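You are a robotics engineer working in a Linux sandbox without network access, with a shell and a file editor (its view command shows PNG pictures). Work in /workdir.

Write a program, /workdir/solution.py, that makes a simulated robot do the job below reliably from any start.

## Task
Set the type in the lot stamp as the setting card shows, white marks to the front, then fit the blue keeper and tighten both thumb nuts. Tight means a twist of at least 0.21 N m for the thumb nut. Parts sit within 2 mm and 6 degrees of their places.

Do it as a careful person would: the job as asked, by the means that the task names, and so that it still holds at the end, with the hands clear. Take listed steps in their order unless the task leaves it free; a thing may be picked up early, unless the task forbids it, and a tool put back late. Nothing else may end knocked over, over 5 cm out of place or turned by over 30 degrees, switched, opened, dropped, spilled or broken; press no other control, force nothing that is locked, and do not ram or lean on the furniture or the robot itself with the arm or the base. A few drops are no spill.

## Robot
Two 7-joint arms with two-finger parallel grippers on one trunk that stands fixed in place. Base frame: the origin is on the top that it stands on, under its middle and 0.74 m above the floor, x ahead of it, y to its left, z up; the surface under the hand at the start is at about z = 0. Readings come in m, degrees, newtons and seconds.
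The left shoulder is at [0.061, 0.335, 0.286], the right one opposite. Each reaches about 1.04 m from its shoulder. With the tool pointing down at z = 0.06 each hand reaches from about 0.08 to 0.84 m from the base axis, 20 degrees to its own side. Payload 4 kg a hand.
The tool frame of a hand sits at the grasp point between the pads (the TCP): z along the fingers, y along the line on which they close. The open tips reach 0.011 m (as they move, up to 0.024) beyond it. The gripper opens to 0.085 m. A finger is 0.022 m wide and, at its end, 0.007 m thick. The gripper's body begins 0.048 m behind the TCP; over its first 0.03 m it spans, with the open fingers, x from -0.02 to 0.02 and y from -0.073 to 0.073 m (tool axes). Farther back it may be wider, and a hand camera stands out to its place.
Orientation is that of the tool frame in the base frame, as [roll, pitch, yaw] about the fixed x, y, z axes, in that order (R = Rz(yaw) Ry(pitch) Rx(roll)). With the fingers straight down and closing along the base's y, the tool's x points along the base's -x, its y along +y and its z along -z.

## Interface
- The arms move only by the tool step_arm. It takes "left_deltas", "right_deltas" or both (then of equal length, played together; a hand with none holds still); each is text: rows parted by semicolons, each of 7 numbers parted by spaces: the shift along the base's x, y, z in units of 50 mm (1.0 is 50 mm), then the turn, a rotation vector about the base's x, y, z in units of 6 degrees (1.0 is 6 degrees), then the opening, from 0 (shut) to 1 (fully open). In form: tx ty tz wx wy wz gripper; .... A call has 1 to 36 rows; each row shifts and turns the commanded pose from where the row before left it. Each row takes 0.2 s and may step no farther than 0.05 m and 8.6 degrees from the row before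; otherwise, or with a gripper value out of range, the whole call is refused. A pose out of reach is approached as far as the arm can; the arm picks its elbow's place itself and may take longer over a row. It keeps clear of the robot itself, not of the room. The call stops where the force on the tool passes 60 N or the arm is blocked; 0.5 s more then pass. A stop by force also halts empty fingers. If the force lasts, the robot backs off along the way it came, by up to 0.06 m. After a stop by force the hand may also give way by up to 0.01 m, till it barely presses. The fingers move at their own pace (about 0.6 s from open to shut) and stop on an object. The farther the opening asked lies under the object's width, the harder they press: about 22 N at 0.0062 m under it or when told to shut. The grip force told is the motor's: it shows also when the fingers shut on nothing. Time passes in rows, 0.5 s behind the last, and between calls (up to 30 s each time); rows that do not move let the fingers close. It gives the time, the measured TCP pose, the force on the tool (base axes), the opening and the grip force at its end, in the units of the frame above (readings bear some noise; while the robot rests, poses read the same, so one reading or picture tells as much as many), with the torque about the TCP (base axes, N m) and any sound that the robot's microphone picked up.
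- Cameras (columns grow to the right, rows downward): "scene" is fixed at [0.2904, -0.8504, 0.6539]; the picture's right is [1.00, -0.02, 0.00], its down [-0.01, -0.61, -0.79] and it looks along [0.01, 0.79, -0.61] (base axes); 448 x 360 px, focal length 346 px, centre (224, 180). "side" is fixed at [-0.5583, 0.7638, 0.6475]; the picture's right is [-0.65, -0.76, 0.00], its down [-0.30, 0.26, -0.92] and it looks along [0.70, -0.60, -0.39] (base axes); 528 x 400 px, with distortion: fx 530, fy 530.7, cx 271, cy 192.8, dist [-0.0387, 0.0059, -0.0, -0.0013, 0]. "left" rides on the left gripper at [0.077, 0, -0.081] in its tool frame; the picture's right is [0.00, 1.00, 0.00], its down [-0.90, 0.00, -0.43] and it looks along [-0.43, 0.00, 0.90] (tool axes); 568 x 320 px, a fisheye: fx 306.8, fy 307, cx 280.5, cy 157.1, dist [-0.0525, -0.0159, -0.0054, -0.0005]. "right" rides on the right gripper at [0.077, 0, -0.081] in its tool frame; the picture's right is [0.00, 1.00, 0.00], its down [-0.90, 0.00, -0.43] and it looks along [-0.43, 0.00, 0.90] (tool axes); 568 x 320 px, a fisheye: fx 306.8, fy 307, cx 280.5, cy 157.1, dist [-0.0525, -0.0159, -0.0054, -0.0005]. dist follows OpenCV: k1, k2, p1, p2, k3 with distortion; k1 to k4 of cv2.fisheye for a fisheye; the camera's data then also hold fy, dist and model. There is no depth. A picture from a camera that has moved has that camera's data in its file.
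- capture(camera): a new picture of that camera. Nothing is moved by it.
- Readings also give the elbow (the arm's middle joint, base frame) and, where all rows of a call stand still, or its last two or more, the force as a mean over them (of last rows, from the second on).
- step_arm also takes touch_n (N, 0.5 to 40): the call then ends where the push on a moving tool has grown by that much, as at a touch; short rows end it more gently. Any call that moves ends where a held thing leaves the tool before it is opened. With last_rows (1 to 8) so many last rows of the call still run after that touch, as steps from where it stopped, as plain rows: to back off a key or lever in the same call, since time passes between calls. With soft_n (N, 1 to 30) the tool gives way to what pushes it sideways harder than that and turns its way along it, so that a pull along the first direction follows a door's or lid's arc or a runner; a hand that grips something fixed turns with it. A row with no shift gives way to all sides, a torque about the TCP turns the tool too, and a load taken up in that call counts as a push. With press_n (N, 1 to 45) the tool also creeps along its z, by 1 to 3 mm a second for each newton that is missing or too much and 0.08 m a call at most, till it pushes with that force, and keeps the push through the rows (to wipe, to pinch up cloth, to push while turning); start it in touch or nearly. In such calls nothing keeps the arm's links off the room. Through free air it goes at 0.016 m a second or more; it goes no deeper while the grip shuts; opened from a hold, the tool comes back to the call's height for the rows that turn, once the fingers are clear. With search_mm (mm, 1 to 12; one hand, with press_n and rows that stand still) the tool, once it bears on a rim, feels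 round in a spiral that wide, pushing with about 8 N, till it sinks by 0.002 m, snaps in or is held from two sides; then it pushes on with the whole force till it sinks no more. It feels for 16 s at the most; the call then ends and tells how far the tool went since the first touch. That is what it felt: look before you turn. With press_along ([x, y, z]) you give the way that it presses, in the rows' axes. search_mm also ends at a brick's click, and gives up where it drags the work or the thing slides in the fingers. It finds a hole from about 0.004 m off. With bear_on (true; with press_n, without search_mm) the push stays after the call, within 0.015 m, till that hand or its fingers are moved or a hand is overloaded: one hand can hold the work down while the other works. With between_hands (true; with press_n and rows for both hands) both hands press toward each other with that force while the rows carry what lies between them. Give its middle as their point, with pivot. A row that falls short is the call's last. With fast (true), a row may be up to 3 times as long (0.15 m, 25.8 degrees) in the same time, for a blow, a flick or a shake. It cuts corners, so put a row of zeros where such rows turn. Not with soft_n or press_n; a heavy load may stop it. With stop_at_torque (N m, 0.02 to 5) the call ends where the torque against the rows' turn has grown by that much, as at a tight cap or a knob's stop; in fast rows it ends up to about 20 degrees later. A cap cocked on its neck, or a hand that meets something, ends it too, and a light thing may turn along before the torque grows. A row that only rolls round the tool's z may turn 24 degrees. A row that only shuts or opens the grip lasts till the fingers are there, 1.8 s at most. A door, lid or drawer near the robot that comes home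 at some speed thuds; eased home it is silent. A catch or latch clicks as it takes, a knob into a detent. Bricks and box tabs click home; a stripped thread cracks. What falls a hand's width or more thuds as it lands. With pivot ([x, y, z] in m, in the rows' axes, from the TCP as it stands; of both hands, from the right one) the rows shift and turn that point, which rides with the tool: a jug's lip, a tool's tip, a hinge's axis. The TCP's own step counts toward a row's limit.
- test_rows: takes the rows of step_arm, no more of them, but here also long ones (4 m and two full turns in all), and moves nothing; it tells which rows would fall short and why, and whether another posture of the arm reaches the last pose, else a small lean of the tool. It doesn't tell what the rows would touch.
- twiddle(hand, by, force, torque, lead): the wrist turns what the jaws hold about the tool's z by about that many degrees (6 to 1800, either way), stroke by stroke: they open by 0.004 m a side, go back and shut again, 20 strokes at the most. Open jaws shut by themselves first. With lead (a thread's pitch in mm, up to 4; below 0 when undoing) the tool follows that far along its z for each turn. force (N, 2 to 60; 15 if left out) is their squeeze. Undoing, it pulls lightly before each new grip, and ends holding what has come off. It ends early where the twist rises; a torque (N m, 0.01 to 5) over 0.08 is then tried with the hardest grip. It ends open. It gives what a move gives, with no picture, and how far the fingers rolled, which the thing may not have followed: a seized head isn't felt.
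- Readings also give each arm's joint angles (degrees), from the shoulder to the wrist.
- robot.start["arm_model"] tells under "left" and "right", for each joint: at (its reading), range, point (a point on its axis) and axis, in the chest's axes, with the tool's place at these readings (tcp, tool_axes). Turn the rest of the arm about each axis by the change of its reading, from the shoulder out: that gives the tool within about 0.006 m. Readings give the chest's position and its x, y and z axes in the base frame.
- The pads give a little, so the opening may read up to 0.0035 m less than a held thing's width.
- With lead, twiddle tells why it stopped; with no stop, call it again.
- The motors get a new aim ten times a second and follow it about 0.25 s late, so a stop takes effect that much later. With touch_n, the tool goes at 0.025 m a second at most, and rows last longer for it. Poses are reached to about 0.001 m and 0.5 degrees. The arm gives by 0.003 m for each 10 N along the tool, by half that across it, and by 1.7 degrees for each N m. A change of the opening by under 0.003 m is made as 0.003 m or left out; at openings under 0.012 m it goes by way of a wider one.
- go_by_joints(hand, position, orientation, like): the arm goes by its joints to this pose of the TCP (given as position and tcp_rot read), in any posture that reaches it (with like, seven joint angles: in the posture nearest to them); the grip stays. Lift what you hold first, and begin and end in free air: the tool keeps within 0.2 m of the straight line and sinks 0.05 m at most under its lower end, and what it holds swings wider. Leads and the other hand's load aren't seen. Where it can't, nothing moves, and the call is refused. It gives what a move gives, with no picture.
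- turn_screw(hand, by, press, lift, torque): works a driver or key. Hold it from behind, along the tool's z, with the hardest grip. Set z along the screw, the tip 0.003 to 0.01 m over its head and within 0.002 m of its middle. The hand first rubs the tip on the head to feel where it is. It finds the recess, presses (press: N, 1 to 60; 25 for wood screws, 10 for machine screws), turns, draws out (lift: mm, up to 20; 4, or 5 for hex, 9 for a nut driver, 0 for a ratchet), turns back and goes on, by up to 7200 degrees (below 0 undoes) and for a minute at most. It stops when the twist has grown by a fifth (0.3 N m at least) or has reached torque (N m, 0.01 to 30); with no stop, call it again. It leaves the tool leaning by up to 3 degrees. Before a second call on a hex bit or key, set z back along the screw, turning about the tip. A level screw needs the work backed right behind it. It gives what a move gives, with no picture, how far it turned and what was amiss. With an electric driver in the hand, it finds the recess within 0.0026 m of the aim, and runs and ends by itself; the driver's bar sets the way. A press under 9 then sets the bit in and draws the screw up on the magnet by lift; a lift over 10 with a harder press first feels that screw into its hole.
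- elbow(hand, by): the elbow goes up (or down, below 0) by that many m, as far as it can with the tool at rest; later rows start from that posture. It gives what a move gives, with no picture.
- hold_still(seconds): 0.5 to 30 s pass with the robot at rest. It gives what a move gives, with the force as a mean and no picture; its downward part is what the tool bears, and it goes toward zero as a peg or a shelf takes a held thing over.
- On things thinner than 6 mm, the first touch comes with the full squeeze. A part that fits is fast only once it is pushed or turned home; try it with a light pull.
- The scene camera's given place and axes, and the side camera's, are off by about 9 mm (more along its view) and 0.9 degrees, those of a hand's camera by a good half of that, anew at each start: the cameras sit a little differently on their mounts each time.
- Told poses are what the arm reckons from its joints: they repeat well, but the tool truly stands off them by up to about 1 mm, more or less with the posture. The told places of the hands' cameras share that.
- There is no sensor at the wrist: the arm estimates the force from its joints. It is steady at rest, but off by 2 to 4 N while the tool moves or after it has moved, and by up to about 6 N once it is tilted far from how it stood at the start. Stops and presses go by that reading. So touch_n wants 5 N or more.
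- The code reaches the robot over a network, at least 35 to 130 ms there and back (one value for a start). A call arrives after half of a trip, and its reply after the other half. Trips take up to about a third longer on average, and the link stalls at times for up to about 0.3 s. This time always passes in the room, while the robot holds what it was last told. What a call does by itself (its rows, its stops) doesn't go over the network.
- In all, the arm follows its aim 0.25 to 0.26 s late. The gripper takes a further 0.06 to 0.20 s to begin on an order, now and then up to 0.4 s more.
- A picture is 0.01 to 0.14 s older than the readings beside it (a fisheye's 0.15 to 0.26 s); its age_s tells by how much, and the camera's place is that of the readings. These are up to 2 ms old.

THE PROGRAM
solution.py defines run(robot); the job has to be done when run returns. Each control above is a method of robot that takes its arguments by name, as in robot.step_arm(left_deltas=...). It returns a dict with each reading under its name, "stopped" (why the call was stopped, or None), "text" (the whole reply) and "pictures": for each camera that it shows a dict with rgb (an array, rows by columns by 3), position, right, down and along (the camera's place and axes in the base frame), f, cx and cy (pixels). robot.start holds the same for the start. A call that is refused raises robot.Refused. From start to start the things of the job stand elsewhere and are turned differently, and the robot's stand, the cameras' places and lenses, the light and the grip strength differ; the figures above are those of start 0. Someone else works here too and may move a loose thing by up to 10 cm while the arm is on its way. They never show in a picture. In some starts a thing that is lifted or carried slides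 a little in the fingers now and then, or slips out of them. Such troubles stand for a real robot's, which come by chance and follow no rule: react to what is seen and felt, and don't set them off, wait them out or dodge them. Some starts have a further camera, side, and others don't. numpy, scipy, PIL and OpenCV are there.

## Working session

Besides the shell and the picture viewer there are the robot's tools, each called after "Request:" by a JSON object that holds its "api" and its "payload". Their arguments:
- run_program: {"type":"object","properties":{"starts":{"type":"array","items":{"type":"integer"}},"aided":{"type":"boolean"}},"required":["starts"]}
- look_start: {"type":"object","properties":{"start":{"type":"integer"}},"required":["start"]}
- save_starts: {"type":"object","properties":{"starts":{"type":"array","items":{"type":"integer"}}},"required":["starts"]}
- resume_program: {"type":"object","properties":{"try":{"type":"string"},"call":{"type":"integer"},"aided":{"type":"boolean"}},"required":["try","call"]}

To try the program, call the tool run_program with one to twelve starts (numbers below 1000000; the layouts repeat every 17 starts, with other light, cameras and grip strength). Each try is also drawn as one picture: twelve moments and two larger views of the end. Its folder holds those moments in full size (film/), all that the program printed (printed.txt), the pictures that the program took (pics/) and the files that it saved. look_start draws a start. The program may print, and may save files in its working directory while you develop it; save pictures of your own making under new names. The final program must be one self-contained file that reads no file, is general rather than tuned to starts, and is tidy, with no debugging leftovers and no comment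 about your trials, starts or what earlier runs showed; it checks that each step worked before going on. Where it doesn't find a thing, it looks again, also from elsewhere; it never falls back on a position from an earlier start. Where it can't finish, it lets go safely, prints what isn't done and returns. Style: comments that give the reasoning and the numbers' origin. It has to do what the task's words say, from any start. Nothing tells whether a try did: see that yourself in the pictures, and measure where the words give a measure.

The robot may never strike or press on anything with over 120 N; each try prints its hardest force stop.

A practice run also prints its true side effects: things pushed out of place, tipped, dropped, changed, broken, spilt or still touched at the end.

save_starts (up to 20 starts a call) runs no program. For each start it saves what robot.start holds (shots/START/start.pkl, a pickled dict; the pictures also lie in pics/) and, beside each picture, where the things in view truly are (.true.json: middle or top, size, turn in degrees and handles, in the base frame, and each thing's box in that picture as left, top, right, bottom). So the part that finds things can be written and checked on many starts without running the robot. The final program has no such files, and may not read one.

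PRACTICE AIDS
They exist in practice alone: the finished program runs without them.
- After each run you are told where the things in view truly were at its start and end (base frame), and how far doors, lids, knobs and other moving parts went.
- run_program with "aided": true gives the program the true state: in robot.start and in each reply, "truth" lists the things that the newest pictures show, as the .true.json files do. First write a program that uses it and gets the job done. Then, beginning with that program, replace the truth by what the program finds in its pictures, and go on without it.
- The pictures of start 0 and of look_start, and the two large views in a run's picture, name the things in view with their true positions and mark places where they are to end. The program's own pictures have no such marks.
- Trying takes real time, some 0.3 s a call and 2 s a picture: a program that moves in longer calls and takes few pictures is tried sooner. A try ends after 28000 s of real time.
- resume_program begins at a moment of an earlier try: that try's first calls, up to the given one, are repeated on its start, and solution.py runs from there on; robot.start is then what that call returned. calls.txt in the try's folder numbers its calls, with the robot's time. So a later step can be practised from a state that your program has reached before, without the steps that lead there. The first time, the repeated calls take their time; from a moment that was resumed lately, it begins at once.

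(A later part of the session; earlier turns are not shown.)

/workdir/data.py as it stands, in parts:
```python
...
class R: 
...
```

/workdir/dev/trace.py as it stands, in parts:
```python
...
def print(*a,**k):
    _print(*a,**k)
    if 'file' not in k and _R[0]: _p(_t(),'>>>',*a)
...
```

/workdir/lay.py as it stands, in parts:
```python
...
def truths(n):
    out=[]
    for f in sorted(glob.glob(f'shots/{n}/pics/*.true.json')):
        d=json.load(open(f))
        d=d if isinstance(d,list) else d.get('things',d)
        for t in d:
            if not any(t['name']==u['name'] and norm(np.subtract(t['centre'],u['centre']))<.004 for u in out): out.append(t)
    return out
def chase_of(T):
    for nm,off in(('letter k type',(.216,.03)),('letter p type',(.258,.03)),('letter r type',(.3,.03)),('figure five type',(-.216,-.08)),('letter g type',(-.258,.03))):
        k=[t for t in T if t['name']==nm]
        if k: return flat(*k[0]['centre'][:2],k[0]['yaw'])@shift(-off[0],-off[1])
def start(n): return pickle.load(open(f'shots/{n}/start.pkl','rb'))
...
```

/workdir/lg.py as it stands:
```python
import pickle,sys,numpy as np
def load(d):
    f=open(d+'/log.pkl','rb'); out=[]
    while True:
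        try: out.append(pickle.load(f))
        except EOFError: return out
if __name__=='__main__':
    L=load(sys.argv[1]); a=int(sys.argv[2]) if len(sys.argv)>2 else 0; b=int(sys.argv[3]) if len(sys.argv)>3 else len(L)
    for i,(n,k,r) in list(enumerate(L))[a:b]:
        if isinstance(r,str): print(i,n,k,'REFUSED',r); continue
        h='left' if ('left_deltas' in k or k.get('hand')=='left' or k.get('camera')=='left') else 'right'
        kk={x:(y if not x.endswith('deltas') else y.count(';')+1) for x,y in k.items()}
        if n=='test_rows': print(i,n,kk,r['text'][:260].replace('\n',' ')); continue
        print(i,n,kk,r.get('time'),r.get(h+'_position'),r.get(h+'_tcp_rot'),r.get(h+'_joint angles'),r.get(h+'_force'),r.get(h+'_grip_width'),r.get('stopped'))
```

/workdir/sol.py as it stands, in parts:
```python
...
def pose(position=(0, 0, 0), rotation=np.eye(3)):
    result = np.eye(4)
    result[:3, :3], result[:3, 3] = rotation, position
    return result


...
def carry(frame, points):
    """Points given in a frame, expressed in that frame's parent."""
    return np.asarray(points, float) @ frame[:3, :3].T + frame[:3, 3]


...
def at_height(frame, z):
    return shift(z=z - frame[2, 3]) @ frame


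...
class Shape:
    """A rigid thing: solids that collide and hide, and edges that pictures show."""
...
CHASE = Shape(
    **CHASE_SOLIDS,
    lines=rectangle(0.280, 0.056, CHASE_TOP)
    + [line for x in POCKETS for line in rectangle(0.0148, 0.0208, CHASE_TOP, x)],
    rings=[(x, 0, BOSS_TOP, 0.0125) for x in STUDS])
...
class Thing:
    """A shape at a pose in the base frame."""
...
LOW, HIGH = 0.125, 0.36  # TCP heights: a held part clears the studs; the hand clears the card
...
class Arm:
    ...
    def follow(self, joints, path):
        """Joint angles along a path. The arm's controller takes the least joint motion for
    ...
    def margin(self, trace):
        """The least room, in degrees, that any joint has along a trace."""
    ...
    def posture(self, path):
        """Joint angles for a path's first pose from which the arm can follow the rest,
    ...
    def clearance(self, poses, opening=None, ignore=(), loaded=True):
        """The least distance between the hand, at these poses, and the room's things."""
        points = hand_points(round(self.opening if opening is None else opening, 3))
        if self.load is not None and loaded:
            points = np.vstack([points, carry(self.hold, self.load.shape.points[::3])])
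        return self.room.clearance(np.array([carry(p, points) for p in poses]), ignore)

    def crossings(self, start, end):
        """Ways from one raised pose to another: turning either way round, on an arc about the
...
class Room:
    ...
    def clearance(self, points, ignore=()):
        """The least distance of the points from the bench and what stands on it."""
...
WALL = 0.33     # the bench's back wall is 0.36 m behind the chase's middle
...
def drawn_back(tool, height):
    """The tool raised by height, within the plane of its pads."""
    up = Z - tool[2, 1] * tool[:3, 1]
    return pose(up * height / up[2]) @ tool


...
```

Request:
{"api": "run_program", "payload": {"starts": [7,10,27,11], "aided": true}}

```text
start 7: the program ran to its end; ended at 1928 s after 879 calls; force stops 0; side effects: none; picture: runs/048_start7/film.png
truly, at the start (base frame, m): letter p type middle [0.405, -0.288, 0.027], turned -90.0 degrees; figure seven type middle [0.405, 0.354, 0.027], turned -90.0 degrees; brass spacer middle [0.218, -0.293, 0.017], turned -141.0 degrees; figure two type middle [0.295, 0.312, 0.027], turned -90.0 degrees; figure five type middle [0.295, 0.186, 0.027], turned -90.0 degrees; figure four type middle [0.295, 0.228, 0.027], turned -90.0 degrees; figure three type middle [0.295, 0.27, 0.027], turned -90.0 degrees; brass spacer middle [0.257, -0.175, 0.017], turned -28.0 degrees; letter g type middle [0.405, 0.228, 0.027], turned -90.0 degrees; letter r type middle [0.405, -0.33, 0.027], turned -90.0 degrees; letter k type middle [0.405, -0.246, 0.027], turned -90.0 degrees; figure one type middle [0.295, 0.354, 0.027], turned -90.0 degrees; keeper plate middle [0.205, 0.002, 0.004], turned 101.0 degrees; thumb nut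 middle [0.279, -0.247, 0.008], turned 124.0 degrees; thumb nut middle [0.341, -0.286, 0.008], turned -63.0 degrees; letter j type middle [0.405, 0.186, 0.027], turned -90.0 degrees
truly, at the end (base frame, m): letter p type middle [0.375, -0.123, 0.039], turned -90.0 degrees; figure seven type middle [0.375, -0.106, 0.039], turned -91.0 degrees; brass spacer middle [0.375, -0.089, 0.037], turned 90.0 degrees; figure two type middle [0.375, -0.072, 0.039], turned -90.0 degrees; figure five type middle [0.375, -0.055, 0.039], turned -90.0 degrees; figure four type middle [0.375, -0.039, 0.039], turned -90.0 degrees; figure three type middle [0.375, -0.021, 0.039], turned -90.0 degrees; brass spacer middle [0.375, -0.004, 0.037], turned -90.0 degrees; letter g type middle [0.375, 0.013, 0.039], turned -90.0 degrees; letter r type middle [0.375, 0.03, 0.039], turned -90.0 degrees; letter k type middle [0.375, 0.047, 0.039], turned -90.0 degrees; figure one type middle [0.375, 0.064, 0.039], turned -90.0 degrees; keeper plate middle [0.376, -0.029, 0.05], turned -90.0 degrees; thumb nut middle [0.375, -0.152, 0.062], turned 8.0 degrees; thumb nut middle [0.375, 0.092, 0.062], turned -171.0 degrees; type chase middle [0.375, -0.03, 0.033], turned -90.0 degrees
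SHOVE 3 0.045 239
Trying again for pocket 4: the chase is not in its place.
Trying again for pocket 9: the piece of type has slipped out of the fingers.
Trying again for pocket 9: the piece of type has slipped out of the fingers.
Trying again for pocket 9: the piece of type has slipped out of the fingers.
SHOVE 12 0.072 347
Trying again for the keeper: the keeper has slipped out of the fingers.
The stamp is set, the keeper is on and both nuts are tight.

start 10: the program ran to its end; ended at 2593 s after 1253 calls; force stops 0; side effects: ls nut0 was dropped, not set down; ls spacer1 was dropped, not set down; picture: runs/048_start10/film.png
truly, at the start (base frame, m): letter p type middle [0.224, -0.066, 0.027], turned -135.0 degrees; figure seven type middle [0.678, 0.388, 0.027], turned -135.0 degrees; brass spacer middle [0.09, -0.063, 0.017], turned -131.0 degrees; figure two type middle [0.571, 0.436, 0.027], turned -135.0 degrees; figure five type middle [0.482, 0.347, 0.027], turned -135.0 degrees; figure four type middle [0.511, 0.377, 0.027], turned -135.0 degrees; figure three type middle [0.541, 0.406, 0.027], turned -135.0 degrees; brass spacer middle [0.12, -0.08, 0.01], turned 40.0 degrees; letter g type middle [0.589, 0.299, 0.027], turned -135.0 degrees; letter r type middle [0.194, -0.096, 0.027], turned -135.0 degrees; letter k type middle [0.254, -0.036, 0.027], turned -135.0 degrees; figure one type middle [0.6, 0.466, 0.027], turned -135.0 degrees; keeper plate middle [0.268, 0.386, 0.004], turned 9.0 degrees; thumb nut middle [0.211, 0.074, 0.008], turned -155.0 degrees; thumb nut middle [0.123, 0.069, 0.008], turned 55.0 degrees; setting card middle [0.49, -0.034, 0.133], turned -131.0 degrees
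truly, at the end (base frame, m): letter p type middle [0.32, 0.072, 0.039], turned -135.0 degrees; figure seven type middle [0.332, 0.084, 0.039], turned -136.0 degrees; brass spacer middle [0.404, 0.156, 0.037], turned -135.0 degrees; figure two type middle [0.356, 0.108, 0.039], turned -135.0 degrees; figure five type middle [0.368, 0.12, 0.039], turned -135.0 degrees; figure four type middle [0.38, 0.132, 0.039], turned -135.0 degrees; figure three type middle [0.392, 0.144, 0.039], turned -135.0 degrees; brass spacer middle [0.344, 0.096, 0.037], turned -135.0 degrees; letter g type middle [0.416, 0.168, 0.039], turned -135.0 degrees; letter r type middle [0.427, 0.18, 0.039], turned -134.0 degrees; letter k type middle [0.44, 0.192, 0.039], turned -135.0 degrees; figure one type middle [0.452, 0.204, 0.039], turned -135.0 degrees; keeper plate middle [0.386, 0.138, 0.05], turned -135.0 degrees; thumb nut middle [0.299, 0.051, 0.062], turned -115.0 degrees; thumb nut middle [0.472, 0.224, 0.062], turned -112.0 degrees; type chase middle [0.386, 0.138, 0.033], turned -135.0 degrees
Trying again for pocket 4: the piece of type has slipped out of the fingers.
SHOVE 5 0.043 360
Trying again for pocket 6: the piece of type does not go into its place.
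Trying again for pocket 10: the right arm finds no way to [0.302 0.195 0.15 ].
Trying again for pocket 10: the right arm finds no way to [0.302 0.196 0.15 ].
While freeing the hand: the spacer has slipped out of the fingers.
Trying again for pocket 10: the spacer has slipped out of the fingers.
SHOVE 12 0.084 306
Trying again for the keeper: the keeper has slipped out of the fingers.
Trying again for the left thumb nut: the thumb nut has slipped out of the fingers.
Trying again for the left thumb nut: the thumb nut has slipped out of the fingers.
Trying again for the right thumb nut: the thumb nut has slipped out of the fingers.
Trying again for the right thumb nut: the thumb nut has slipped out of the fingers.
Trying again for the right thumb nut: the thumb nut has slipped out of the fingers.
The stamp is set, the keeper is on and both nuts are tight.

start 27: the program ran to its end; ended at 2475 s after 1152 calls; force stops 0; side effects: none; picture: runs/048_start27/film.png
truly, at the start (base frame, m): letter p type middle [0.224, -0.066, 0.027], turned -135.0 degrees; figure seven type middle [0.678, 0.388, 0.027], turned -135.0 degrees; brass spacer middle [0.09, -0.063, 0.017], turned -131.0 degrees; figure two type middle [0.571, 0.436, 0.027], turned -135.0 degrees; figure five type middle [0.482, 0.347, 0.027], turned -135.0 degrees; figure four type middle [0.511, 0.377, 0.027], turned -135.0 degrees; figure three type middle [0.541, 0.406, 0.027], turned -135.0 degrees; brass spacer middle [0.12, -0.08, 0.01], turned 40.0 degrees; letter g type middle [0.589, 0.299, 0.027], turned -135.0 degrees; letter r type middle [0.194, -0.096, 0.027], turned -135.0 degrees; letter k type middle [0.254, -0.036, 0.027], turned -135.0 degrees; figure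 one type middle [0.6, 0.466, 0.027], turned -135.0 degrees; keeper plate middle [0.268, 0.386, 0.004], turned 9.0 degrees; thumb nut middle [0.211, 0.074, 0.008], turned -155.0 degrees; thumb nut middle [0.123, 0.069, 0.008], turned 55.0 degrees; setting card middle [0.49, -0.034, 0.133], turned -131.0 degrees
truly, at the end (base frame, m): letter p type middle [0.32, 0.071, 0.039], turned -135.0 degrees; figure seven type middle [0.331, 0.083, 0.039], turned -135.0 degrees; brass spacer middle [0.403, 0.155, 0.037], turned -135.0 degrees; figure two type middle [0.356, 0.108, 0.039], turned -135.0 degrees; figure five type middle [0.368, 0.119, 0.039], turned -135.0 degrees; figure four type middle [0.38, 0.132, 0.039], turned -135.0 degrees; figure three type middle [0.391, 0.144, 0.039], turned -135.0 degrees; brass spacer middle [0.344, 0.096, 0.037], turned 45.0 degrees; letter g type middle [0.416, 0.168, 0.039], turned -134.0 degrees; letter r type middle [0.427, 0.18, 0.039], turned -134.0 degrees; letter k type middle [0.44, 0.192, 0.039], turned -136.0 degrees; figure one type middle [0.452, 0.204, 0.039], turned -135.0 degrees; keeper plate middle [0.386, 0.138, 0.05], turned -135.0 degrees; thumb nut middle [0.299, 0.051, 0.062], turned 44.0 degrees; thumb nut middle [0.472, 0.224, 0.062], turned -86.0 degrees; type chase middle [0.386, 0.138, 0.033], turned -135.0 degrees
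Trying again for pocket 5: the spacer has slipped.
SHOVE 8 0.059 250
Trying again for pocket 9: the chase is not in its place.
Trying again for pocket 10: the right arm finds no way to [0.302 0.196 0.15 ].
Trying again for pocket 10: the right arm finds no way to [0.316 0.182 0.15 ].
Trying again for the left thumb nut: the fingers did not close on the thumb nut.
SHOVE 13 0.061 304
Trying again for the left thumb nut: the thumb nut has slipped out of the fingers.
Trying again for the left thumb nut: the thumb nut has slipped out of the fingers.
Trying again for the left thumb nut: the thumb nut has slipped out of the fingers.
Trying again for the left thumb nut: the thumb nut has slipped out of the fingers.
Trying again for the left thumb nut: the thumb nut has slipped out of the fingers.
Trying again for the left thumb nut: the thumb nut has slipped out of the fingers.
Trying again for the left thumb nut: the thumb nut has slipped out of the fingers.
The stamp is set, the keeper is on and both nuts are tight.

start 11: the program ran to its end; ended at 2371 s after 1156 calls; force stops 0; side effects: none; picture: runs/048_start11/film.png
truly, at the start (base frame, m): letter p type middle [0.405, -0.388, 0.027], turned -90.0 degrees; figure seven type middle [0.405, 0.254, 0.027], turned -90.0 degrees; brass spacer middle [0.263, -0.245, 0.014], turned -168.0 degrees; figure two type middle [0.295, 0.212, 0.027], turned -90.0 degrees; figure five type middle [0.295, 0.086, 0.027], turned -90.0 degrees; figure four type middle [0.295, 0.128, 0.027], turned -90.0 degrees; figure three type middle [0.295, 0.17, 0.027], turned -90.0 degrees; brass spacer middle [0.455, -0.308, 0.017], turned -28.0 degrees; letter g type middle [0.405, 0.128, 0.027], turned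 -90.0 degrees; letter r type middle [0.405, -0.43, 0.027], turned -90.0 degrees; letter k type middle [0.405, -0.346, 0.027], turned -90.0 degrees; figure one type middle [0.295, 0.254, 0.027], turned -90.0 degrees; keeper plate middle [0.257, -0.187, 0.004], turned -78.0 degrees; thumb nut middle [0.171, -0.244, 0.008], turned -98.0 degrees; thumb nut middle [0.207, -0.431, 0.008], turned -86.0 degrees; setting card middle [0.589, -0.101, 0.133], turned -92.0 degrees
truly, at the end (base frame, m): letter p type middle [0.375, -0.224, 0.039], turned -89.0 degrees; figure seven type middle [0.375, -0.206, 0.039], turned -90.0 degrees; brass spacer middle [0.375, -0.104, 0.037], turned 90.0 degrees; figure two type middle [0.375, -0.172, 0.039], turned -90.0 degrees; figure five type middle [0.375, -0.155, 0.039], turned -89.0 degrees; figure four type middle [0.375, -0.138, 0.039], turned -89.0 degrees; figure three type middle [0.375, -0.121, 0.039], turned -90.0 degrees; brass spacer middle [0.375, -0.189, 0.037], turned 90.0 degrees; letter g type middle [0.375, -0.087, 0.039], turned -90.0 degrees; letter r type middle [0.375, -0.071, 0.039], turned -90.0 degrees; letter k type middle [0.375, -0.053, 0.039], turned -90.0 degrees; figure one type middle [0.375, -0.037, 0.039], turned -90.0 degrees; keeper plate middle [0.375, -0.13, 0.05], turned 90.0 degrees; thumb nut middle [0.375, -0.008, 0.062], turned 76.0 degrees; thumb nut middle [0.375, -0.252, 0.062], turned -89.0 degrees; type chase middle [0.375, -0.13, 0.033], turned -90.0 degrees
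Trying again for pocket 3: the piece of type has slipped out of the fingers.
Trying again for pocket 3: the piece of type has slipped out of the fingers.
Trying again for pocket 5: the spacer has slipped out of the fingers.
Trying again for pocket 9: the piece of type has slipped out of the fingers.
SHOVE 11 0.046 199
Trying again for pocket 12: the piece of type has slipped out of the fingers.
Trying again for pocket 12: the piece of type has slipped out of the fingers.
Trying again for the left thumb nut: the thumb nut has slipped out of the fingers.
SHOVE 14 0.065 279
Trying again for the right thumb nut: the chase is not in its place.
While freeing the hand: the thumb nut has slipped out of the fingers.
Trying again for the right thumb nut: the thumb nut has slipped out of the fingers.
The stamp is set, the keeper is on and both nuts are tight.
```

```bash
cd /workdir; awk '/== pocket 10/{p=1} p' runs/048_start27/trace.txt | grep -v "sight_nut\|twiddle\|look_down" | cut -c1-190 | head -170
```

```text
 773.6 #433 next_move == pocket 10 spacer left 15/15 DETOUR
 781.9 #437 confirm True (344.0 -17.1 10.0|-5.0 90.0) sup 0.90 like 1.00
 787.1 #441 confirm True (344.0 -17.3 10.0|-5.9 90.0) sup 0.86 like 0.99
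 792.0 #444 lift hold (10.1 -0.0 -16.0|80.2 -80.2 -61.5) w 14.0
 806.1 #451 put_down 
 806.1 #451 next_move == pocket 10 spacer right 30/60 DETOUR
 831.1 #459 confirm True (80.2 -62.9 10.0|-0.1 90.0) sup 0.93 like 1.00
 836.1 #463 confirm True (80.1 -62.1 10.0|-0.6 90.0) sup 0.91 like 1.00
 841.0 #466 lift hold (-11.4 0.0 -27.3|46.6 46.6 81.0) w 14.0
 844.0 #468 call right elbow  
 854.5 #471 call right go_by_joints  
 854.5 #471 put_down TROUBLE the right arm finds no way to [0.302 0.196 0.15 ]
 854.5 #471 >>> Trying again for pocket 10: the right arm finds no way to [0.302 0.196 0.15 ].
 871.5 #480 put_down 
 873.8 #481 free_hand 
 879.0 #485 locate_chase sup 0.85 0.85 0.85 0.85 (385.3, 137.8, -134.97)
 887.4 #493 sightings n=2 0.46(80 -80 35)
 899.7 #501 recognise SPACER n=2 cov 0.85 sup 0.81 (90.5 -68.5 10.0|-46.2 90.0)
 899.7 #501 relocate 
 899.7 #501 recover 
 899.7 #501 next_move == pocket 10 spacer right 0/0 DETOUR
 918.2 #505 confirm True (90.6 -68.5 10.0|-45.3 90.0) sup 0.93 like 1.00
 923.3 #509 confirm True (90.8 -68.0 10.0|-45.1 90.0) sup 0.83 like 1.00
 928.3 #512 lift hold (23.7 -0.0 -18.0|69.4 -69.4 -69.2) w 14.0
 951.0 #521 put_down 
 951.0 #521 next_move == pocket 10 spacer right 30/60 DETOUR
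 964.4 #525 confirm True (80.0 -62.9 10.0|-0.2 90.0) sup 0.92 like 1.00
 969.6 #529 confirm True (79.7 -62.1 10.0|0.3 90.0) sup 0.74 like 1.00
 974.6 #532 lift hold (-21.3 0.0 -32.6|46.7 46.7 80.9) w 14.0
 985.5 #536 call right go_by_joints  
 985.5 #536 put_down TROUBLE the right arm finds no way to [0.316 0.182 0.15 ]
 985.5 #536 >>> Trying again for pocket 10: the right arm finds no way to [0.316 0.182 0.15 ].
1002.3 #545 put_down 
1004.4 #546 free_hand 
1009.0 #550 locate_chase sup 0.90 0.89 0.90 0.89 (385.8, 137.8, -134.99)
1017.5 #558 sightings n=2 0.47(80 -80 35)
1029.6 #566 recognise SPACER n=2 cov 0.85 sup 0.82 (90.9 -69.4 10.0|-45.2 90.0)
1029.6 #566 relocate 
1029.6 #566 recover 
1029.6 #566 next_move == pocket 10 spacer right 0/0 DETOUR
1048.8 #570 confirm True (91.2 -69.3 10.0|-45.1 90.0) sup 0.96 like 1.00
1053.9 #574 confirm True (91.0 -69.2 10.0|-44.5 90.0) sup 0.76 like 1.00
1059.0 #577 lift hold (22.8 -0.0 -18.6|69.1 -69.1 -69.4) w 14.0
1074.6 #584 put_down 
1074.6 #584 next_move == pocket 10 spacer left 30/60 DETOUR
1088.9 #590 confirm True (80.4 -97.4 10.0|-178.6 90.0) sup 0.91 like 0.99
1094.1 #594 confirm True (80.0 -96.7 10.0|-179.5 90.0) sup 1.00 like 1.00
1099.2 #597 lift hold (-20.9 0.0 -31.7|46.8 46.8 80.9) w 14.0
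1124.4 #607 put_down 
1124.4 #607 next_move == pocket 10 spacer left 8/8 
1128.2 #608 call left elbow  
1140.5 #613 confirm True (39.6 -158.8 0.0|90.0 0.0) sup 0.98 like 1.00
1145.8 #617 confirm True (39.8 -159.2 0.0|90.4 0.0) sup 0.95 like 1.00
1150.5 #620 lift hold (-0.7 -0.0 -40.0|-0.0 -7.8 0.0) w 20.0
1156.3 #624 sight_load (59.4 -0.5 85.4|0.3 0.6) hold (-0.6 -0.2 -40.0|0.0 -7.5 0.1) sup 0.93 like 1.00
1156.3 #624 sight_seat sup 0.96 0.95 0.94 0.95 chase (385.5, 137.9, -135.04)
1159.5 #627 sight_load (59.5 0.2 36.5|0.0 0.2) hold (-0.7 -0.1 -40.0|0.0 -7.3 0.1) sup 1.00 like 1.00
1159.5 #627 sight_seat sup 0.29 0.58 0.19 0.40 chase (385.6, 138.2, -134.97)
1162.7 #628 insert (59.7 0.2 20.4|-0.0 0.2) F [-2.1, -1.3, 1.5]
1167.0 #632 confirm True (59.6 0.0 20.0|-0.0 0.0) sup 0.97 like 1.00
1167.0 #632 next_move == pocket 11 piece of type left 0/0 
1172.6 #636 confirm True (-383.9 30.3 8.0|0.0 0.0) sup 0.76 like 0.82
1177.8 #640 confirm True (-383.9 30.2 8.0|-0.1 0.0) sup 0.87 like 0.89
1182.5 #643 lift hold (-2.8 -0.0 -39.2|-0.0 0.1 -0.0) w 20.0
1190.1 #647 sight_load (76.9 -0.9 86.4|0.4 0.2) hold (-3.0 -0.3 -39.2|-0.0 0.1 0.0) sup  like 0.98
1190.1 #647 sight_seat sup 0.96 0.76 0.63 0.76 chase (385.9, 138.0, -135.0)
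1193.2 #650 sight_load (76.7 -0.3 33.6|0.4 0.2) hold (-3.3 -0.3 -42.3|-0.0 0.1 -0.0) sup  like 0.93
1193.2 #650 sight_seat sup 0.31 0.55 0.52 0.16 chase (385.5, 138.1, -134.93)
1196.4 #651 insert (76.5 -0.1 19.6|-0.2 0.1) F [-0.3, -1.3, 2.5]
1200.6 #655 confirm True (76.5 0.0 20.0|0.1 0.0) sup 0.83 like 0.85
1200.6 #655 next_move == pocket 12 piece of type left 0/0 
1204.6 #659 confirm True (258.8 29.7 8.0|0.5 0.0) sup 0.67 like 0.74
1209.8 #663 confirm True (258.0 29.5 8.0|0.5 0.0) sup 0.81 like 0.85
1214.7 #666 lift hold (-3.8 -0.0 -38.3|0.0 0.1 -0.0) w 20.0
1219.5 #670 sight_load (93.2 -0.2 86.2|0.1 0.1) hold (-3.3 -0.3 -38.3|-0.0 0.1 -0.0) sup  like 0.95
1219.5 #670 sight_seat sup 0.96 0.96 0.96 0.96 chase (385.5, 138.1, -134.96)
1222.8 #673 sight_load (93.6 0.5 36.5|0.2 0.1) hold (-3.3 -0.3 -38.3|-0.0 0.1 -0.0) sup  like 0.94
1222.8 #673 sight_seat sup 0.82 0.53 0.13 0.13 chase (385.6, 138.2, -135.0)
1226.0 #674 insert (93.9 0.1 20.0|0.2 0.0) F [-2.3, 0.5, 2.1]
1230.3 #678 confirm True (94.0 -0.0 20.0|0.0 0.0) sup 0.81 like 0.85
1236.3 #682 locate_chase sup 0.90 0.90 0.90 0.90 (385.6, 138.4, -135.01)
1236.3 #682 check_row 0.77/0.13 0.80/0.13 0.88/0.13 0.90/0.13 0.93/0.14 0.93/0.14 0.94/0.14 0.92/0.13 0.64/0.13 0.74/0.13
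1240.4 #686 locate_chase sup 0.89 0.88 0.89 0.89 (385.7, 138.4, -135.0)
1240.4 #686 next_move == the keeper keeper left 10/10 
1252.0 #691 confirm True (-92.1 -257.9 0.0|143.7 0.0) sup 0.91 like 0.98
1256.8 #695 confirm True (-92.1 -257.9 0.0|143.7 0.0) sup 0.77 like 1.00
1261.7 #698 lift hold (0.0 -0.0 -24.9|-0.0 -10.0 0.0) w 43.9
1269.3 #702 sight_load (-0.2 -0.5 100.2|0.6 0.2) hold (0.5 -0.2 -24.9|0.0 -9.9 0.2) sup 0.71 like 0.99
1269.3 #702 sight_seat sup  chase (385.7, 138.4, -135.0)
1272.1 #705 sight_load (-0.4 -0.7 69.8|0.1 0.2) hold (0.4 -0.3 -24.9|0.0 -9.9 0.3) sup 0.83 like 0.98
1272.1 #705 sight_seat sup  chase (385.7, 138.4, -135.0)
1276.0 #706 insert (0.8 -0.1 46.4|0.1 0.2) F [-0.7, -1.6, -2.4]
1280.3 #710 confirm True (-0.3 0.2 46.0|-0.0 0.0) sup 1.00 like 0.97
1280.3 #710 next_move == the left thumb nut thumb nut left 0/0 
1287.6 #714 confirm True (235.2 -136.3 0.0|132.1 0.0) sup 0.95 0.45 like 0.95
1292.2 #718 confirm False (235.2 -136.3 0.0|132.1 0.0) sup 0.00 like 
1294.0 #719 lift TROUBLE the fingers did not close on the thumb nut
1294.0 #719 >>> Trying again for the left thumb nut: the fingers did not close on the thumb nut.
1298.1 #721 free_hand 
1305.1 #725 locate_chase sup 0.99 0.98 0.99 0.98 (386.6, 138.2, -135.04)
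1318.3 #730 confirm False (235.8 -136.9 0.0|132.2 0.0) sup 0.00 like 
1327.2 #738 sightings n=2 0.47(270 -185 35)
1330.3 #739 call left elbow  
1349.3 #742 call left go_by_joints  
1365.7 #751 recognise NUT n=2 cov 0.93 sup 0.97 (269.4 -186.9 0.0|137.1 0.0)
1365.7 #751 relocate 
1365.7 #751 recover 
1365.7 #751 next_move == the left thumb nut thumb nut right 15/15 DETOUR
1395.7 #758 confirm True (269.8 -187.2 0.0|137.1 0.0) sup 0.72 0.35 like 1.00
1400.6 #762 confirm True (270.1 -186.9 0.0|137.1 0.0) sup 0.79 0.18 like 0.96
1405.4 #765 lift hold (-3.2 -0.0 -29.0|11.8 -11.8 -89.4) w 27.6
1421.0 #772 put_down 
1421.0 #772 next_move == the left thumb nut thumb nut right 0/0 
1425.3 #776 confirm True (199.7 -159.3 0.0|-0.0 0.0) sup 0.91 0.51 like 1.00
1429.8 #780 confirm True (199.5 -159.7 0.0|-0.2 0.0) sup 0.98 0.18 like 1.00
1434.9 #783 lift hold (-0.2 -0.0 -30.9|-0.1 0.1 -60.0) w 27.6
1434.9 #783 >>> SHOVE 13 0.061 304
1439.3 #785 insert TROUBLE the thumb nut has slipped out of the fingers
1439.3 #785 >>> Trying again for the left thumb nut: the thumb nut has slipped out of the fingers.
1442.7 #788 free_hand 
1454.6 #793 locate_chase sup 0.96 0.96 0.96 0.96 (386.3, 138.3, -135.15)
1468.2 #801 sightings n=2 0.48(-55 -125 12) 0.27(-335 325 60) 0.24(-365 325 60)
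1479.7 #809 recognise NUT n=2 cov 0.93 sup 0.90 (-57.0 -126.0 16.0|135.8 180.0)
1479.7 #809 relocate 
1479.7 #809 recover 
1479.7 #809 next_move == the left thumb nut thumb nut right 30/60 DETOUR
1502.2 #812 call right go_by_joints  
1507.0 #816 confirm True (-57.0 -126.3 16.0|135.8 180.0) sup 0.63 like 1.00
1511.8 #820 confirm True (-57.4 -125.6 16.0|135.8 180.0) sup 0.68 like 0.99
1515.8 #823 DROP at (-57.3 -125.5 59.2|135.8 179.8)
1517.3 #824 lift TROUBLE the thumb nut has slipped out of the fingers
1517.3 #824 >>> Trying again for the left thumb nut: the thumb nut has slipped out of the fingers.
1521.7 #827 free_hand 
1526.3 #831 locate_chase sup 0.96 0.96 0.96 0.96 (386.3, 138.4, -135.07)
1529.7 #832 call left elbow  
1542.1 #840 sightings n=2 0.48(-105 -165 12) 0.29(-335 325 60) 0.16(-365 325 60) 0.11(0 125 60)
1567.2 #851 recognise NUT n=2 cov 0.89 sup 0.95 (-106.9 -163.4 16.0|133.1 180.0)
1567.2 #851 relocate 
1567.2 #851 recover 
1567.2 #851 next_move == the left thumb nut thumb nut right 60/30 DETOUR
1579.9 #855 confirm True (-107.4 -163.6 16.0|133.0 180.0) sup 1.00 like 0.96
1585.0 #859 confirm True (-107.6 -163.2 16.0|133.1 180.0) sup 0.85 like 0.98
1587.6 #861 DROP at (-107.5 -163.9 23.6|133.0 179.9)
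1589.0 #862 lift TROUBLE the thumb nut has slipped out of the fingers
1589.0 #862 >>> Trying again for the left thumb nut: the thumb nut has slipped out of the fingers.
1594.5 #865 free_hand 
1600.0 #869 locate_chase sup 0.96 0.96 0.96 0.96 (386.2, 138.1, -135.13)
1616.1 #879 sightings n=2 0.48(-110 -160 12) 0.27(-340 325 60) 0.18(-370 320 60)
1641.2 #890 recognise NUT n=2 cov 0.88 sup 0.96 (-109.4 -159.3 16.0|132.5 180.0)
1641.2 #890 relocate 
1641.2 #890 recover 
1641.2 #890 next_move == the left thumb nut thumb nut right 60/30 DETOUR
1655.2 #894 confirm True (-109.4 -159.3 16.0|132.5 180.0) sup 0.99 like 0.96
1660.2 #898 confirm True (-109.7 -159.1 16.0|132.5 180.0) sup 0.85 like 0.98
1665.3 #901 lift hold (0.4 -0.0 -14.5|90.5 -90.5 -52.6) w 27.6
1667.9 #904 DROP at (-97.2 -154.9 140.7|137.8 169.8)
1669.3 #905 put_down TROUBLE the thumb nut has slipped out of the fingers
1669.3 #905 >>> Trying again for the left thumb nut: the thumb nut has slipped out of the fingers.
1673.2 #908 free_hand 
1678.4 #912 locate_chase sup 0.95 0.95 0.95 0.96 (386.2, 138.4, -135.13)
1692.0 #920 sightings n=2 0.48(-90 -150 12) 0.28(-335 325 60) 0.18(-365 320 60) 0.11(0 125 60)
1703.6 #928 recognise NUT n=2 cov 0.93 sup 0.90 (-88.3 -150.1 16.0|136.6 180.0)
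1703.6 #928 relocate 
1703.6 #928 recover 
1703.6 #928 next_move == the left thumb nut thumb nut right 30/60 DETOUR
1718.4 #932 confirm True (-88.6 -150.7 16.0|136.6 180.0) sup 0.77 like 1.00
1723.2 #936 confirm True (-88.2 -150.5 16.0|136.6 180.0) sup 0.66 like 1.00
1728.5 #939 lift hold (-1.3 -0.0 -14.2|0.0 149.9 0.0) w 27.1
1749.4 #946 put_down 
1749.4 #946 next_move == the left thumb nut thumb nut left 30/60 DETOUR
```

```bash
cd /workdir; cat lg2.py lg3.py | head -40; python3 lg2.py 048_start27 452 481 | cut -c1-260
```

```text
import lg,sys,numpy as np
L=[x for x in lg.load('runs/'+sys.argv[1]) if not isinstance(x[2],str)]
for i,(n,k,r) in list(enumerate(L))[int(sys.argv[2]):int(sys.argv[3]) if len(sys.argv)>3 else None]:
    if n in('capture','test_rows','hold_still'): continue
    h='left' if ('left_deltas' in k or k.get('hand')=='left') else 'right'
    o={x:y for x,y in k.items() if not x.endswith('deltas') and x not in('hand','like','orientation')}
    if n=='step_arm':
        R=np.array([x.split() for x in k[h+'_deltas'].split(';')],float); o['n']=len(R); o['d']=(R[:,:3].sum(0)*50).round(1).tolist()
    print(i,n[:7],o,r['time'],r[h+'_position'],r[h+'_tcp_rot'],r[h+'_force'],r[h+'_grip_width'],(r['stopped'] or '')[:90],[l for l in r['text'].split('\n') if not l.startswith(('left_','chest','right_','time','stop','right joints','left joints'))] or '')
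import lg,sys,numpy as np
L=lg.load('runs/'+sys.argv[1]); i=-1; a,b=int(sys.argv[2]),int(sys.argv[3]); last={}
for n,k,r in L:
    i+=not isinstance(r,str)
    if not isinstance(r,str): last.update(r)
    if not a<=i<b or n in('capture','hold_still'): continue
    h='left' if ('left_deltas' in k or k.get('hand')=='left') else 'right'
    if n=='test_rows': print(i,'test',h,r['text'].replace('\n',' ')[:230]); continue
    print(i,n,h,np.round(k['like']).tolist() if 'like' in k else '',r if isinstance(r,str) else '',last[h+'_position'],last[h+'_tcp_rot'],last[h+'_joint angles'])
453 step_ar {'n': 22, 'd': [62.2, 482.8, 301.6]} 813.1 [0.3428, 0.6127, 0.3595] [-179.9, 0.1, 42.3] [0.3, -0.7, 0.4] 0.0248  
454 step_ar {'n': 36, 'd': [442.4, 486.4, 0.2]} 821.6 [0.3024, -0.1901, 0.36] [180.0, -0.7, -159.7] [0.6, -1.0, 1.0] 0.0232  
455 step_ar {'n': 14, 'd': [87.4, 327.9, -203.1]} 825.2 [0.3896, 0.1377, 0.1564] [-179.9, -0.2, -134.8] [1.2, -0.2, 0.2] 0.0232  
457 step_ar {'n': 19, 'd': [-121.7, 4.6, -32.0]} 829.9 [0.2682, 0.1417, 0.1246] [179.8, 30.2, 135.0] [1.1, 1.3, 0.4] 0.0232  
460 step_ar {'n': 4, 'd': [-0.1, -0.1, -72.7]} 832.7 [0.2675, 0.1421, 0.0518] [179.9, 30.3, 135.0] [1.2, 0.5, 0.6] 0.0232  
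461 step_ar {'touch_n': 6.0, 'n': 8, 'd': [0.1, -0.0, -23.6]} 834.9 [0.2684, 0.1419, 0.0276] [179.8, 30.2, 135.0] [2.3, 1.9, 0.7] 0.0232  
464 step_ar {'n': 3, 'd': [0.0, 0.0, 0.0]} 837.7 [0.2682, 0.142, 0.0277] [-179.7, 29.9, 135.3] [2.6, 2.0, 1.1] 0.014  
465 step_ar {'touch_n': 15.0, 'n': 4, 'd': [-0.0, -0.0, 15.0]} 839.2 [0.2677, 0.1423, 0.0432] [-179.7, 29.9, 135.3] [2.1, 2.0, -0.1] 0.014  
466 step_ar {'n': 6, 'd': [0.0, 0.0, 81.7]} 841.0 [0.268, 0.1423, 0.1257] [-179.7, 29.9, 135.2] [-0.3, 0.1, 0.4] 0.014  
467 step_ar {'n': 2, 'd': [0.0, 0.0, 24.9]} 842.0 [0.2675, 0.1424, 0.1497] [-179.7, 29.8, 135.3] [1.0, 1.1, 0.3] 0.014  
468 elbow {'by': 0.3} 844.0 [0.2676, 0.1423, 0.1494] [-179.7, 29.9, 135.3] [1.5, 1.4, 0.8] 0.014  ['right hand out of reach, approached as far as the arm can: row 1']
470 step_ar {'n': 16, 'd': [-39.9, -87.3, 210.6]} 848.8 [0.2282, 0.0543, 0.3596] [179.9, 0.3, 134.9] [1.9, -0.5, -0.4] 0.014  
471 go_by_j {'position': [0.22768530607286636, 0.055024907344065566, 0.36000279717363237]} 854.5 [0.2276, 0.0551, 0.3596] [-179.9, 0.2, 45.3] [1.3, 0.4, -1.7] 0.014  
472 step_ar {'n': 3, 'd': [0.0, 0.0, 0.0]} 856.5 [0.2277, 0.0551, 0.36] [-179.9, 0.2, 44.9] [1.1, 0.5, -1.6] 0.014  
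473 step_ar {'n': 1, 'd': [0.0, 0.0, 0.0]} 857.4 [0.2277, 0.055, 0.36] [-179.9, 0.2, 44.9] [1.2, 0.5, -1.6] 0.014  
474 step_ar {'n': 1, 'd': [0.0, 0.0, 0.0]} 858.4 [0.2277, 0.055, 0.36] [-179.9, 0.2, 44.9] [1.2, 0.4, -1.7] 0.014  
476 step_ar {'n': 16, 'd': [45.0, 89.4, -209.6]} 862.3 [0.2726, 0.1447, 0.1504] [179.8, 29.9, 89.2] [1.0, -0.4, -1.5] 0.014  
477 step_ar {'n': 7, 'd': [-0.0, -0.1, -97.4]} 864.4 [0.2725, 0.1448, 0.0528] [179.7, 29.9, 89.2] [-0.2, 0.2, 0.2] 0.014  
478 step_ar {'touch_n': 6.0, 'n': 15, 'd': [0.0, -0.1, -29.0]} 868.3 [0.2732, 0.1443, 0.0279] [-179.9, 30.3, 89.4] [0.8, 0.1, 0.8] 0.014 stopped in row 15 (right hand): the force on the tool changed by as much as was asked; the 
479 step_ar {'n': 3, 'd': [0.0, 0.0, 0.0]} 870.1 [0.2732, 0.1443, 0.0278] [-179.9, 30.3, 89.4] [0.7, 0.3, -0.1] 0.0253  
480 step_ar {'n': 4, 'd': [0.0, 0.0, 30.0]} 871.5 [0.2728, 0.1442, 0.0581] [-179.9, 30.2, 89.4] [1.7, 0.6, -0.8] 0.0253  
```

```bash
cd /workdir; python3 lg3.py 048_start27 464 477 | cut -c1-260; python3 lg3.py 048_start27 532 540 | cut -c1-260; python3 -c "
import lay,numpy as np
s=lay.start(10); print(s['arm_model']['right']['range'])"; cat mock.py | head -60
```

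```text
464 step_arm right   [0.2682, 0.142, 0.0277] [-179.7, 29.9, 135.3] [93.7, 60.2, 26.8, 74.8, 2.4, 64.6, 57.7]
465 step_arm right   [0.2677, 0.1423, 0.0432] [-179.7, 29.9, 135.3] [93.7, 58.7, 26.8, 74.6, 2.8, 66.0, 58.0]
466 step_arm right   [0.268, 0.1423, 0.1257] [-179.7, 29.9, 135.2] [94.2, 51.8, 28.4, 72.2, 4.3, 74.6, 60.6]
467 step_arm right   [0.2675, 0.1424, 0.1497] [-179.7, 29.8, 135.3] [94.2, 49.9, 28.3, 70.8, 5.0, 77.5, 61.2]
468 elbow right   [0.2676, 0.1423, 0.1494] [-179.7, 29.9, 135.3] [91.4, 49.2, 22.6, 70.7, 9.1, 77.9, 58.2]
469 test right every row is in reach
470 step_arm right   [0.2282, 0.0543, 0.3596] [179.9, 0.3, 134.9] [80.3, 14.6, 18.8, 80.3, -4.4, 85.8, 73.2]
471 go_by_joints right [61.0, 15.0, -7.0, 79.0, 2.0, 86.0, -23.0]  [0.2276, 0.0551, 0.3596] [-179.9, 0.2, 45.3] [61.8, 15.0, -6.0, 79.3, 1.4, 85.9, -22.4]
472 step_arm right   [0.2277, 0.0551, 0.36] [-179.9, 0.2, 44.9] [61.8, 15.0, -6.0, 79.3, 1.4, 86.0, -22.8]
473 step_arm right   [0.2277, 0.055, 0.36] [-179.9, 0.2, 44.9] [61.8, 15.0, -6.0, 79.3, 1.4, 86.0, -22.8]
474 step_arm right   [0.2277, 0.055, 0.36] [-179.9, 0.2, 44.9] [61.8, 15.0, -6.0, 79.3, 1.4, 86.0, -22.8]
475 test right every row is in reach
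476 step_arm right   [0.2726, 0.1447, 0.1504] [179.8, 29.9, 89.2] [67.9, 59.6, -9.7, 45.9, 16.1, 103.9, 14.2]
532 step_arm right   [0.2601, 0.1491, 0.126] [-179.9, 29.9, 135.0] [73.7, 51.7, -15.1, 69.6, 34.4, 83.1, 38.3]
533 step_arm right   [0.2603, 0.1493, 0.1502] [180.0, 29.9, 135.0] [73.6, 50.0, -15.4, 68.2, 33.9, 85.8, 39.7]
534 test right every row is in reach
535 step_arm right   [0.2272, 0.055, 0.3606] [179.7, 0.2, 135.3] [47.1, 16.6, -27.1, 79.0, 7.8, 86.1, 61.5]
536 go_by_joints right [60.0, 15.0, -8.0, 79.0, 2.0, 86.0, -23.0]  [0.2276, 0.0548, 0.3599] [180.0, 0.1, 45.3] [58.8, 15.2, -10.2, 79.3, 2.6, 85.8, -23.6]
537 step_arm right   [0.2277, 0.0548, 0.3599] [180.0, 0.1, 45.3] [58.8, 15.2, -10.2, 79.3, 2.6, 85.8, -23.5]
538 step_arm right   [0.2277, 0.0548, 0.3599] [180.0, 0.1, 45.3] [58.8, 15.2, -10.2, 79.3, 2.6, 85.8, -23.5]
539 step_arm right   [0.2277, 0.0548, 0.3599] [180.0, 0.1, 45.3] [58.8, 15.2, -10.2, 79.3, 2.6, 85.8, -23.5]
[[-175.0, 175.0], [-126.0, 126.0], [-175.0, 175.0], [2.0, 145.0], [-175.0, 175.0], [-117.0, 117.0], [-175.0, 175.0]]
"""Kinematic stand-in built from the published arm model, for checking plans offline."""
import numpy as np,pickle
from sol import *
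import lay
class Mock:
    class Refused(Exception): pass
    def __init__(s,n):
        s.start=lay.start(n); s.R=Room(s); s.arms={a.name:a for a in s.R.arms}
        s.q={k:a.joints for k,a in s.arms.items()}; s.w={k:.085 for k in s.q}; s.t=0; s.calls={}; s.least=1; s.bad=[]
    def cnt(s,k): s.calls[k]=s.calls.get(k,0)+1
    def reply(s,stopped=None):
        r={'time':s.t,'stopped':stopped,'text':''}
        for k,a in s.arms.items():
            T,_,p=a.forward(s.q[k]); r[k+'_position']=T[:3,3].tolist(); r[k+'_tcp_rot']=Rotation.from_matrix(T[:3,:3]).as_euler('xyz',True).tolist()
            r[k+'_joint angles']=np.degrees(s.q[k]).round(2).tolist(); r[k+'_grip_width']=s.w[k]; r[k+'_elbow']=p[3]; r[k+'_force']=[0,0,0]
        return r
    def skel(s,k,q):
        T,_,p=s.arms[k].forward(q); P=[s.arms[k].foot,p[1],p[3],p[5],carry(T,(0,0,-.06))]
        return np.vstack([np.linspace(a,b,8) for a,b in zip(P,P[1:])]+[carry(T,[(.06,0,-.1)])])
    def gap(s,k,q):
        o='left' if k=='right' else 'right'
        return norm(s.skel(k,q)[:,None]-s.skel(o,s.q[o])[None],axis=2).min()-.095
    def sim(s,kw):
        k='left' if 'left_deltas' in kw else 'right'; a=s.arms[k]; T=a.forward(s.q[k])[0]; path=[]
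        for r in kw[k+'_deltas'].split(';'):
            v=np.array(r.split(),float); T=advance(T,v[:3]*.05,np.radians(v[3:6]*6)); path.append(T)
        tr=a.follow(s.q[k],path)
        ok=tr is not None and (tr>a.limits[:,0]-.1*np.eye(7)[5]).all() and (tr<a.limits[:,1]).all()
        g=min(s.gap(k,q) for q in tr[::-2]) if ok else 0
        return k,tr,ok,g,len(path),v[6]
    def test_rows(s,**kw):
        s.cnt('test'); k,tr,ok,g,n,_=s.sim(kw); return {'text':'every row is in reach' if ok and g>.01 else 'fall short'}
    def step_arm(s,**kw):
        s.cnt('step'); k,tr,ok,g,n,w=s.sim(kw); s.t+=n*.2+.5; s.w[k]=w*.085
        if not ok: s.bad.append('limit'); return s.reply('blocked')
        s.least=min(s.least,g); s.q[k]=tr[-1]; return s.reply()
    def hold_still(s,seconds): s.t+=seconds; return s.reply()
    def elbow(s,hand,by):
        s.cnt('elbow'); a=s.arms[hand]; q=s.q[hand]; T=a.forward(q)[0]
        for _ in range(60):
            _,J,p=a.forward(q); n=np.linalg.svd(J)[2][-1]
            c=[a.follow(q+d*.05*n,[T]) for d in(1,-1)]; c=[t[-1] for t in c if t is not None and (t[-1]>a.limits[:,0]).all() and (t[-1]<a.limits[:,1]).all()]
            c=[x for x in c if a.forward(x)[2][3,2]>p[3,2]+1e-5]
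            if not c: break
            q=c[0]
        s.q[hand]=q; s.t+=3; return s.reply()
    def go_by_joints(s,hand,position,like,orientation):
        s.cnt('joints'); a=s.arms[hand]; tr=a.follow(np.radians(like),[pose(position,Rotation.from_euler('xyz',orientation,True).as_matrix())])
        if tr is None: raise s.Refused('no')
        s.q[hand]=tr[-1]; s.t+=5; return s.reply()
```

```bash
cd /workdir; cat > t62.py <<'E'
from data import *
r=R(); r.start=lay.start(10); room=Room(r); a=room.arms[1]; C=lay.chase_of(lay.truths(10)); room.chase=Thing(CHASE,C); room.things=[room.chase]
room.walls=[Thing(Shape([((-2,WALL,0),(2,1,2))]),C)]
room.readings.update({'right_position':[0.2276,0.0551,0.3596],'right_tcp_rot':[-179.9,0.2,45.3],'right_joint angles':[61.8,15.0,-6.0,79.3,1.4,85.9,-22.4],'right_grip_width':.014})
for pitch in(-60,60):
    T=pose((.302,.196,.15),Rotation.from_euler('xyz',(180,pitch,45),True).as_matrix()); P=drawn_back(T,-.12)
    q=a.posture([T,P]); print(pitch,None if q is None else (np.degrees(q).round(),a.margin(a.follow(q,[T,P]))),norm(carry(T,(0,0,-.31))-a.pivots[1]),norm(carry(P,(0,0,-.31))-a.pivots[1]))
    if q is None: continue
    for h in (LOW,.16,.22,HIGH):
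        up,over=(at_height(p,max(h,p[2,3])) for p in(a.tool,T))
        for way in a.crossings(up,over):
            tr=a.follow(a.joints,way+[T]); print(h,len(way),round(a.clearance(way),3),a.margin(tr),None if tr is None else (a.margin(a.follow(tr[-1],[T,P])),np.degrees(tr[-1]).round()))
E
python3 t62.py
```

```text
-60 (array([126.,  64.,  72., 129.,  23., -35., -81.]), np.float64(16.357385905334855)) 0.34340959184370695 0.35738235514678307
0.125 10 0.033 -13.414307712729952 (np.float64(-24.46209622751342), array([ 100.,   41.,   26.,  128.,  149.,   40., -188.]))
0.125 21 0.02 -48.65038867751037 (np.float64(-31.87323309245711), array([ 60.,  44., -29., 126., 133.,  63., 207.]))
0.125 10 0.033 -13.621913563050592 (np.float64(-24.646532947073432), array([ 100.,   42.,   26.,  128.,  149.,   39., -189.]))
0.125 21 0.02 -48.651621560680496 (np.float64(-31.884127630820615), array([ 60.,  44., -29., 126., 133.,  63., 207.]))
0.125 10 0.033 1.310635812918069 (np.float64(16.419274714684963), array([123.,  59.,  65., 129.,  12., -33., -67.]))
0.125 21 0.033 -129.59793439492194 (np.float64(-42.28136449515174), array([ 49.,  51., -47., 126., 132.,  74., 217.]))
0.125 10 0.033 1.3085811343246563 (np.float64(16.419446571850163), array([123.,  59.,  65., 129.,  12., -33., -67.]))
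0.125 21 0.033 -129.60626723418736 (np.float64(-42.263178339538605), array([ 49.,  51., -47., 126., 132.,  74., 217.]))
0.16 10 0.033 -6.167652146406531 (np.float64(-17.83200926151069), array([  93.,   40.,   17.,  128.,  144.,   43., -181.]))
0.16 21 0.02 -49.574081579713216 (np.float64(-31.978409845088585), array([ 60.,  44., -29., 126., 133.,  64., 207.]))
0.16 10 0.033 -6.322868596672141 (np.float64(-17.977200218464336), array([  93.,   40.,   17.,  128.,  144.,   43., -181.]))
0.16 21 0.02 -49.5751780897943 (np.float64(-31.99053205778919), array([ 60.,  44., -29., 126., 133.,  64., 207.]))
0.16 10 0.033 -0.3742171894784497 (np.float64(16.39212690248311), array([124.,  59.,  66., 129.,  14., -33., -69.]))
0.16 21 0.033 -130.07677484578585 (np.float64(-42.252983650365174), array([ 49.,  51., -47., 126., 132.,  74., 217.]))
0.16 10 0.033 -0.3760171325145984 (np.float64(16.392253272799866), array([124.,  59.,  66., 129.,  14., -33., -69.]))
0.16 21 0.033 -130.08526257039838 (np.float64(-42.23467152445287), array([ 49.,  51., -47., 126., 132.,  74., 217.]))
0.22 9 0.033 -12.880526508430831 (np.float64(-23.986304520879617), array([  99.,   41.,   25.,  128.,  148.,   40., -188.]))
0.22 21 0.02 -56.18553869024258 (np.float64(-31.10501866690997), array([ 61.,  44., -28., 126., 133.,  63., 206.]))
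0.22 9 0.033 -12.701247393017294 (np.float64(-23.826414050565386), array([  99.,   41.,   25.,  128.,  148.,   40., -188.]))
0.22 21 0.02 -56.178184633926186 (np.float64(-31.139114984387685), array([ 61.,  44., -28., 126., 133.,  63., 206.]))
0.22 9 0.033 -3.479888129154884 (np.float64(16.32265839712948), array([128.,  69.,  77., 129.,  30., -38., -91.]))
0.22 21 0.033 -133.29255358311374 (np.float64(-42.183657195825866), array([ 49.,  51., -47., 126., 132.,  74., 217.]))
0.22 9 0.033 -3.48165919973787 (np.float64(16.322754456216273), array([128.,  69.,  77., 129.,  30., -38., -91.]))
0.22 21 0.033 -133.301578469567 (np.float64(-42.16520466138496), array([ 49.,  51., -47., 126., 132.,  74., 217.]))
0.36 8 0.033 5.048133126982132 (np.float64(-6.799508518143652), array([  81.,   39.,    1.,  127.,  138.,   49., -170.]))
0.36 21 0.02 -inf None
0.36 8 0.033 5.05140665365974 (np.float64(-6.7961026724827835), array([  81.,   39.,    1.,  127.,  138.,   49., -170.]))
0.36 21 0.02 -inf None
0.36 7 0.033 -2.7778371743248553 (np.float64(-14.64727111548373), array([  90.,   40.,   12.,  127.,  142.,   44., -178.]))
0.36 21 0.033 -144.70555105885126 (np.float64(-41.8456076888955), array([ 49.,  51., -46., 126., 132.,  74., 217.]))
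0.36 7 0.033 -2.788209546827318 (np.float64(-14.657281495545142), array([  90.,   40.,   12.,  127.,  142.,   44., -178.]))
0.36 21 0.033 -144.7117873777911 (np.float64(-41.83299527346364), array([ 49.,  51., -46., 126., 132.,  74., 217.]))
60 None 0.8369931660118745 0.8428223774619307
```

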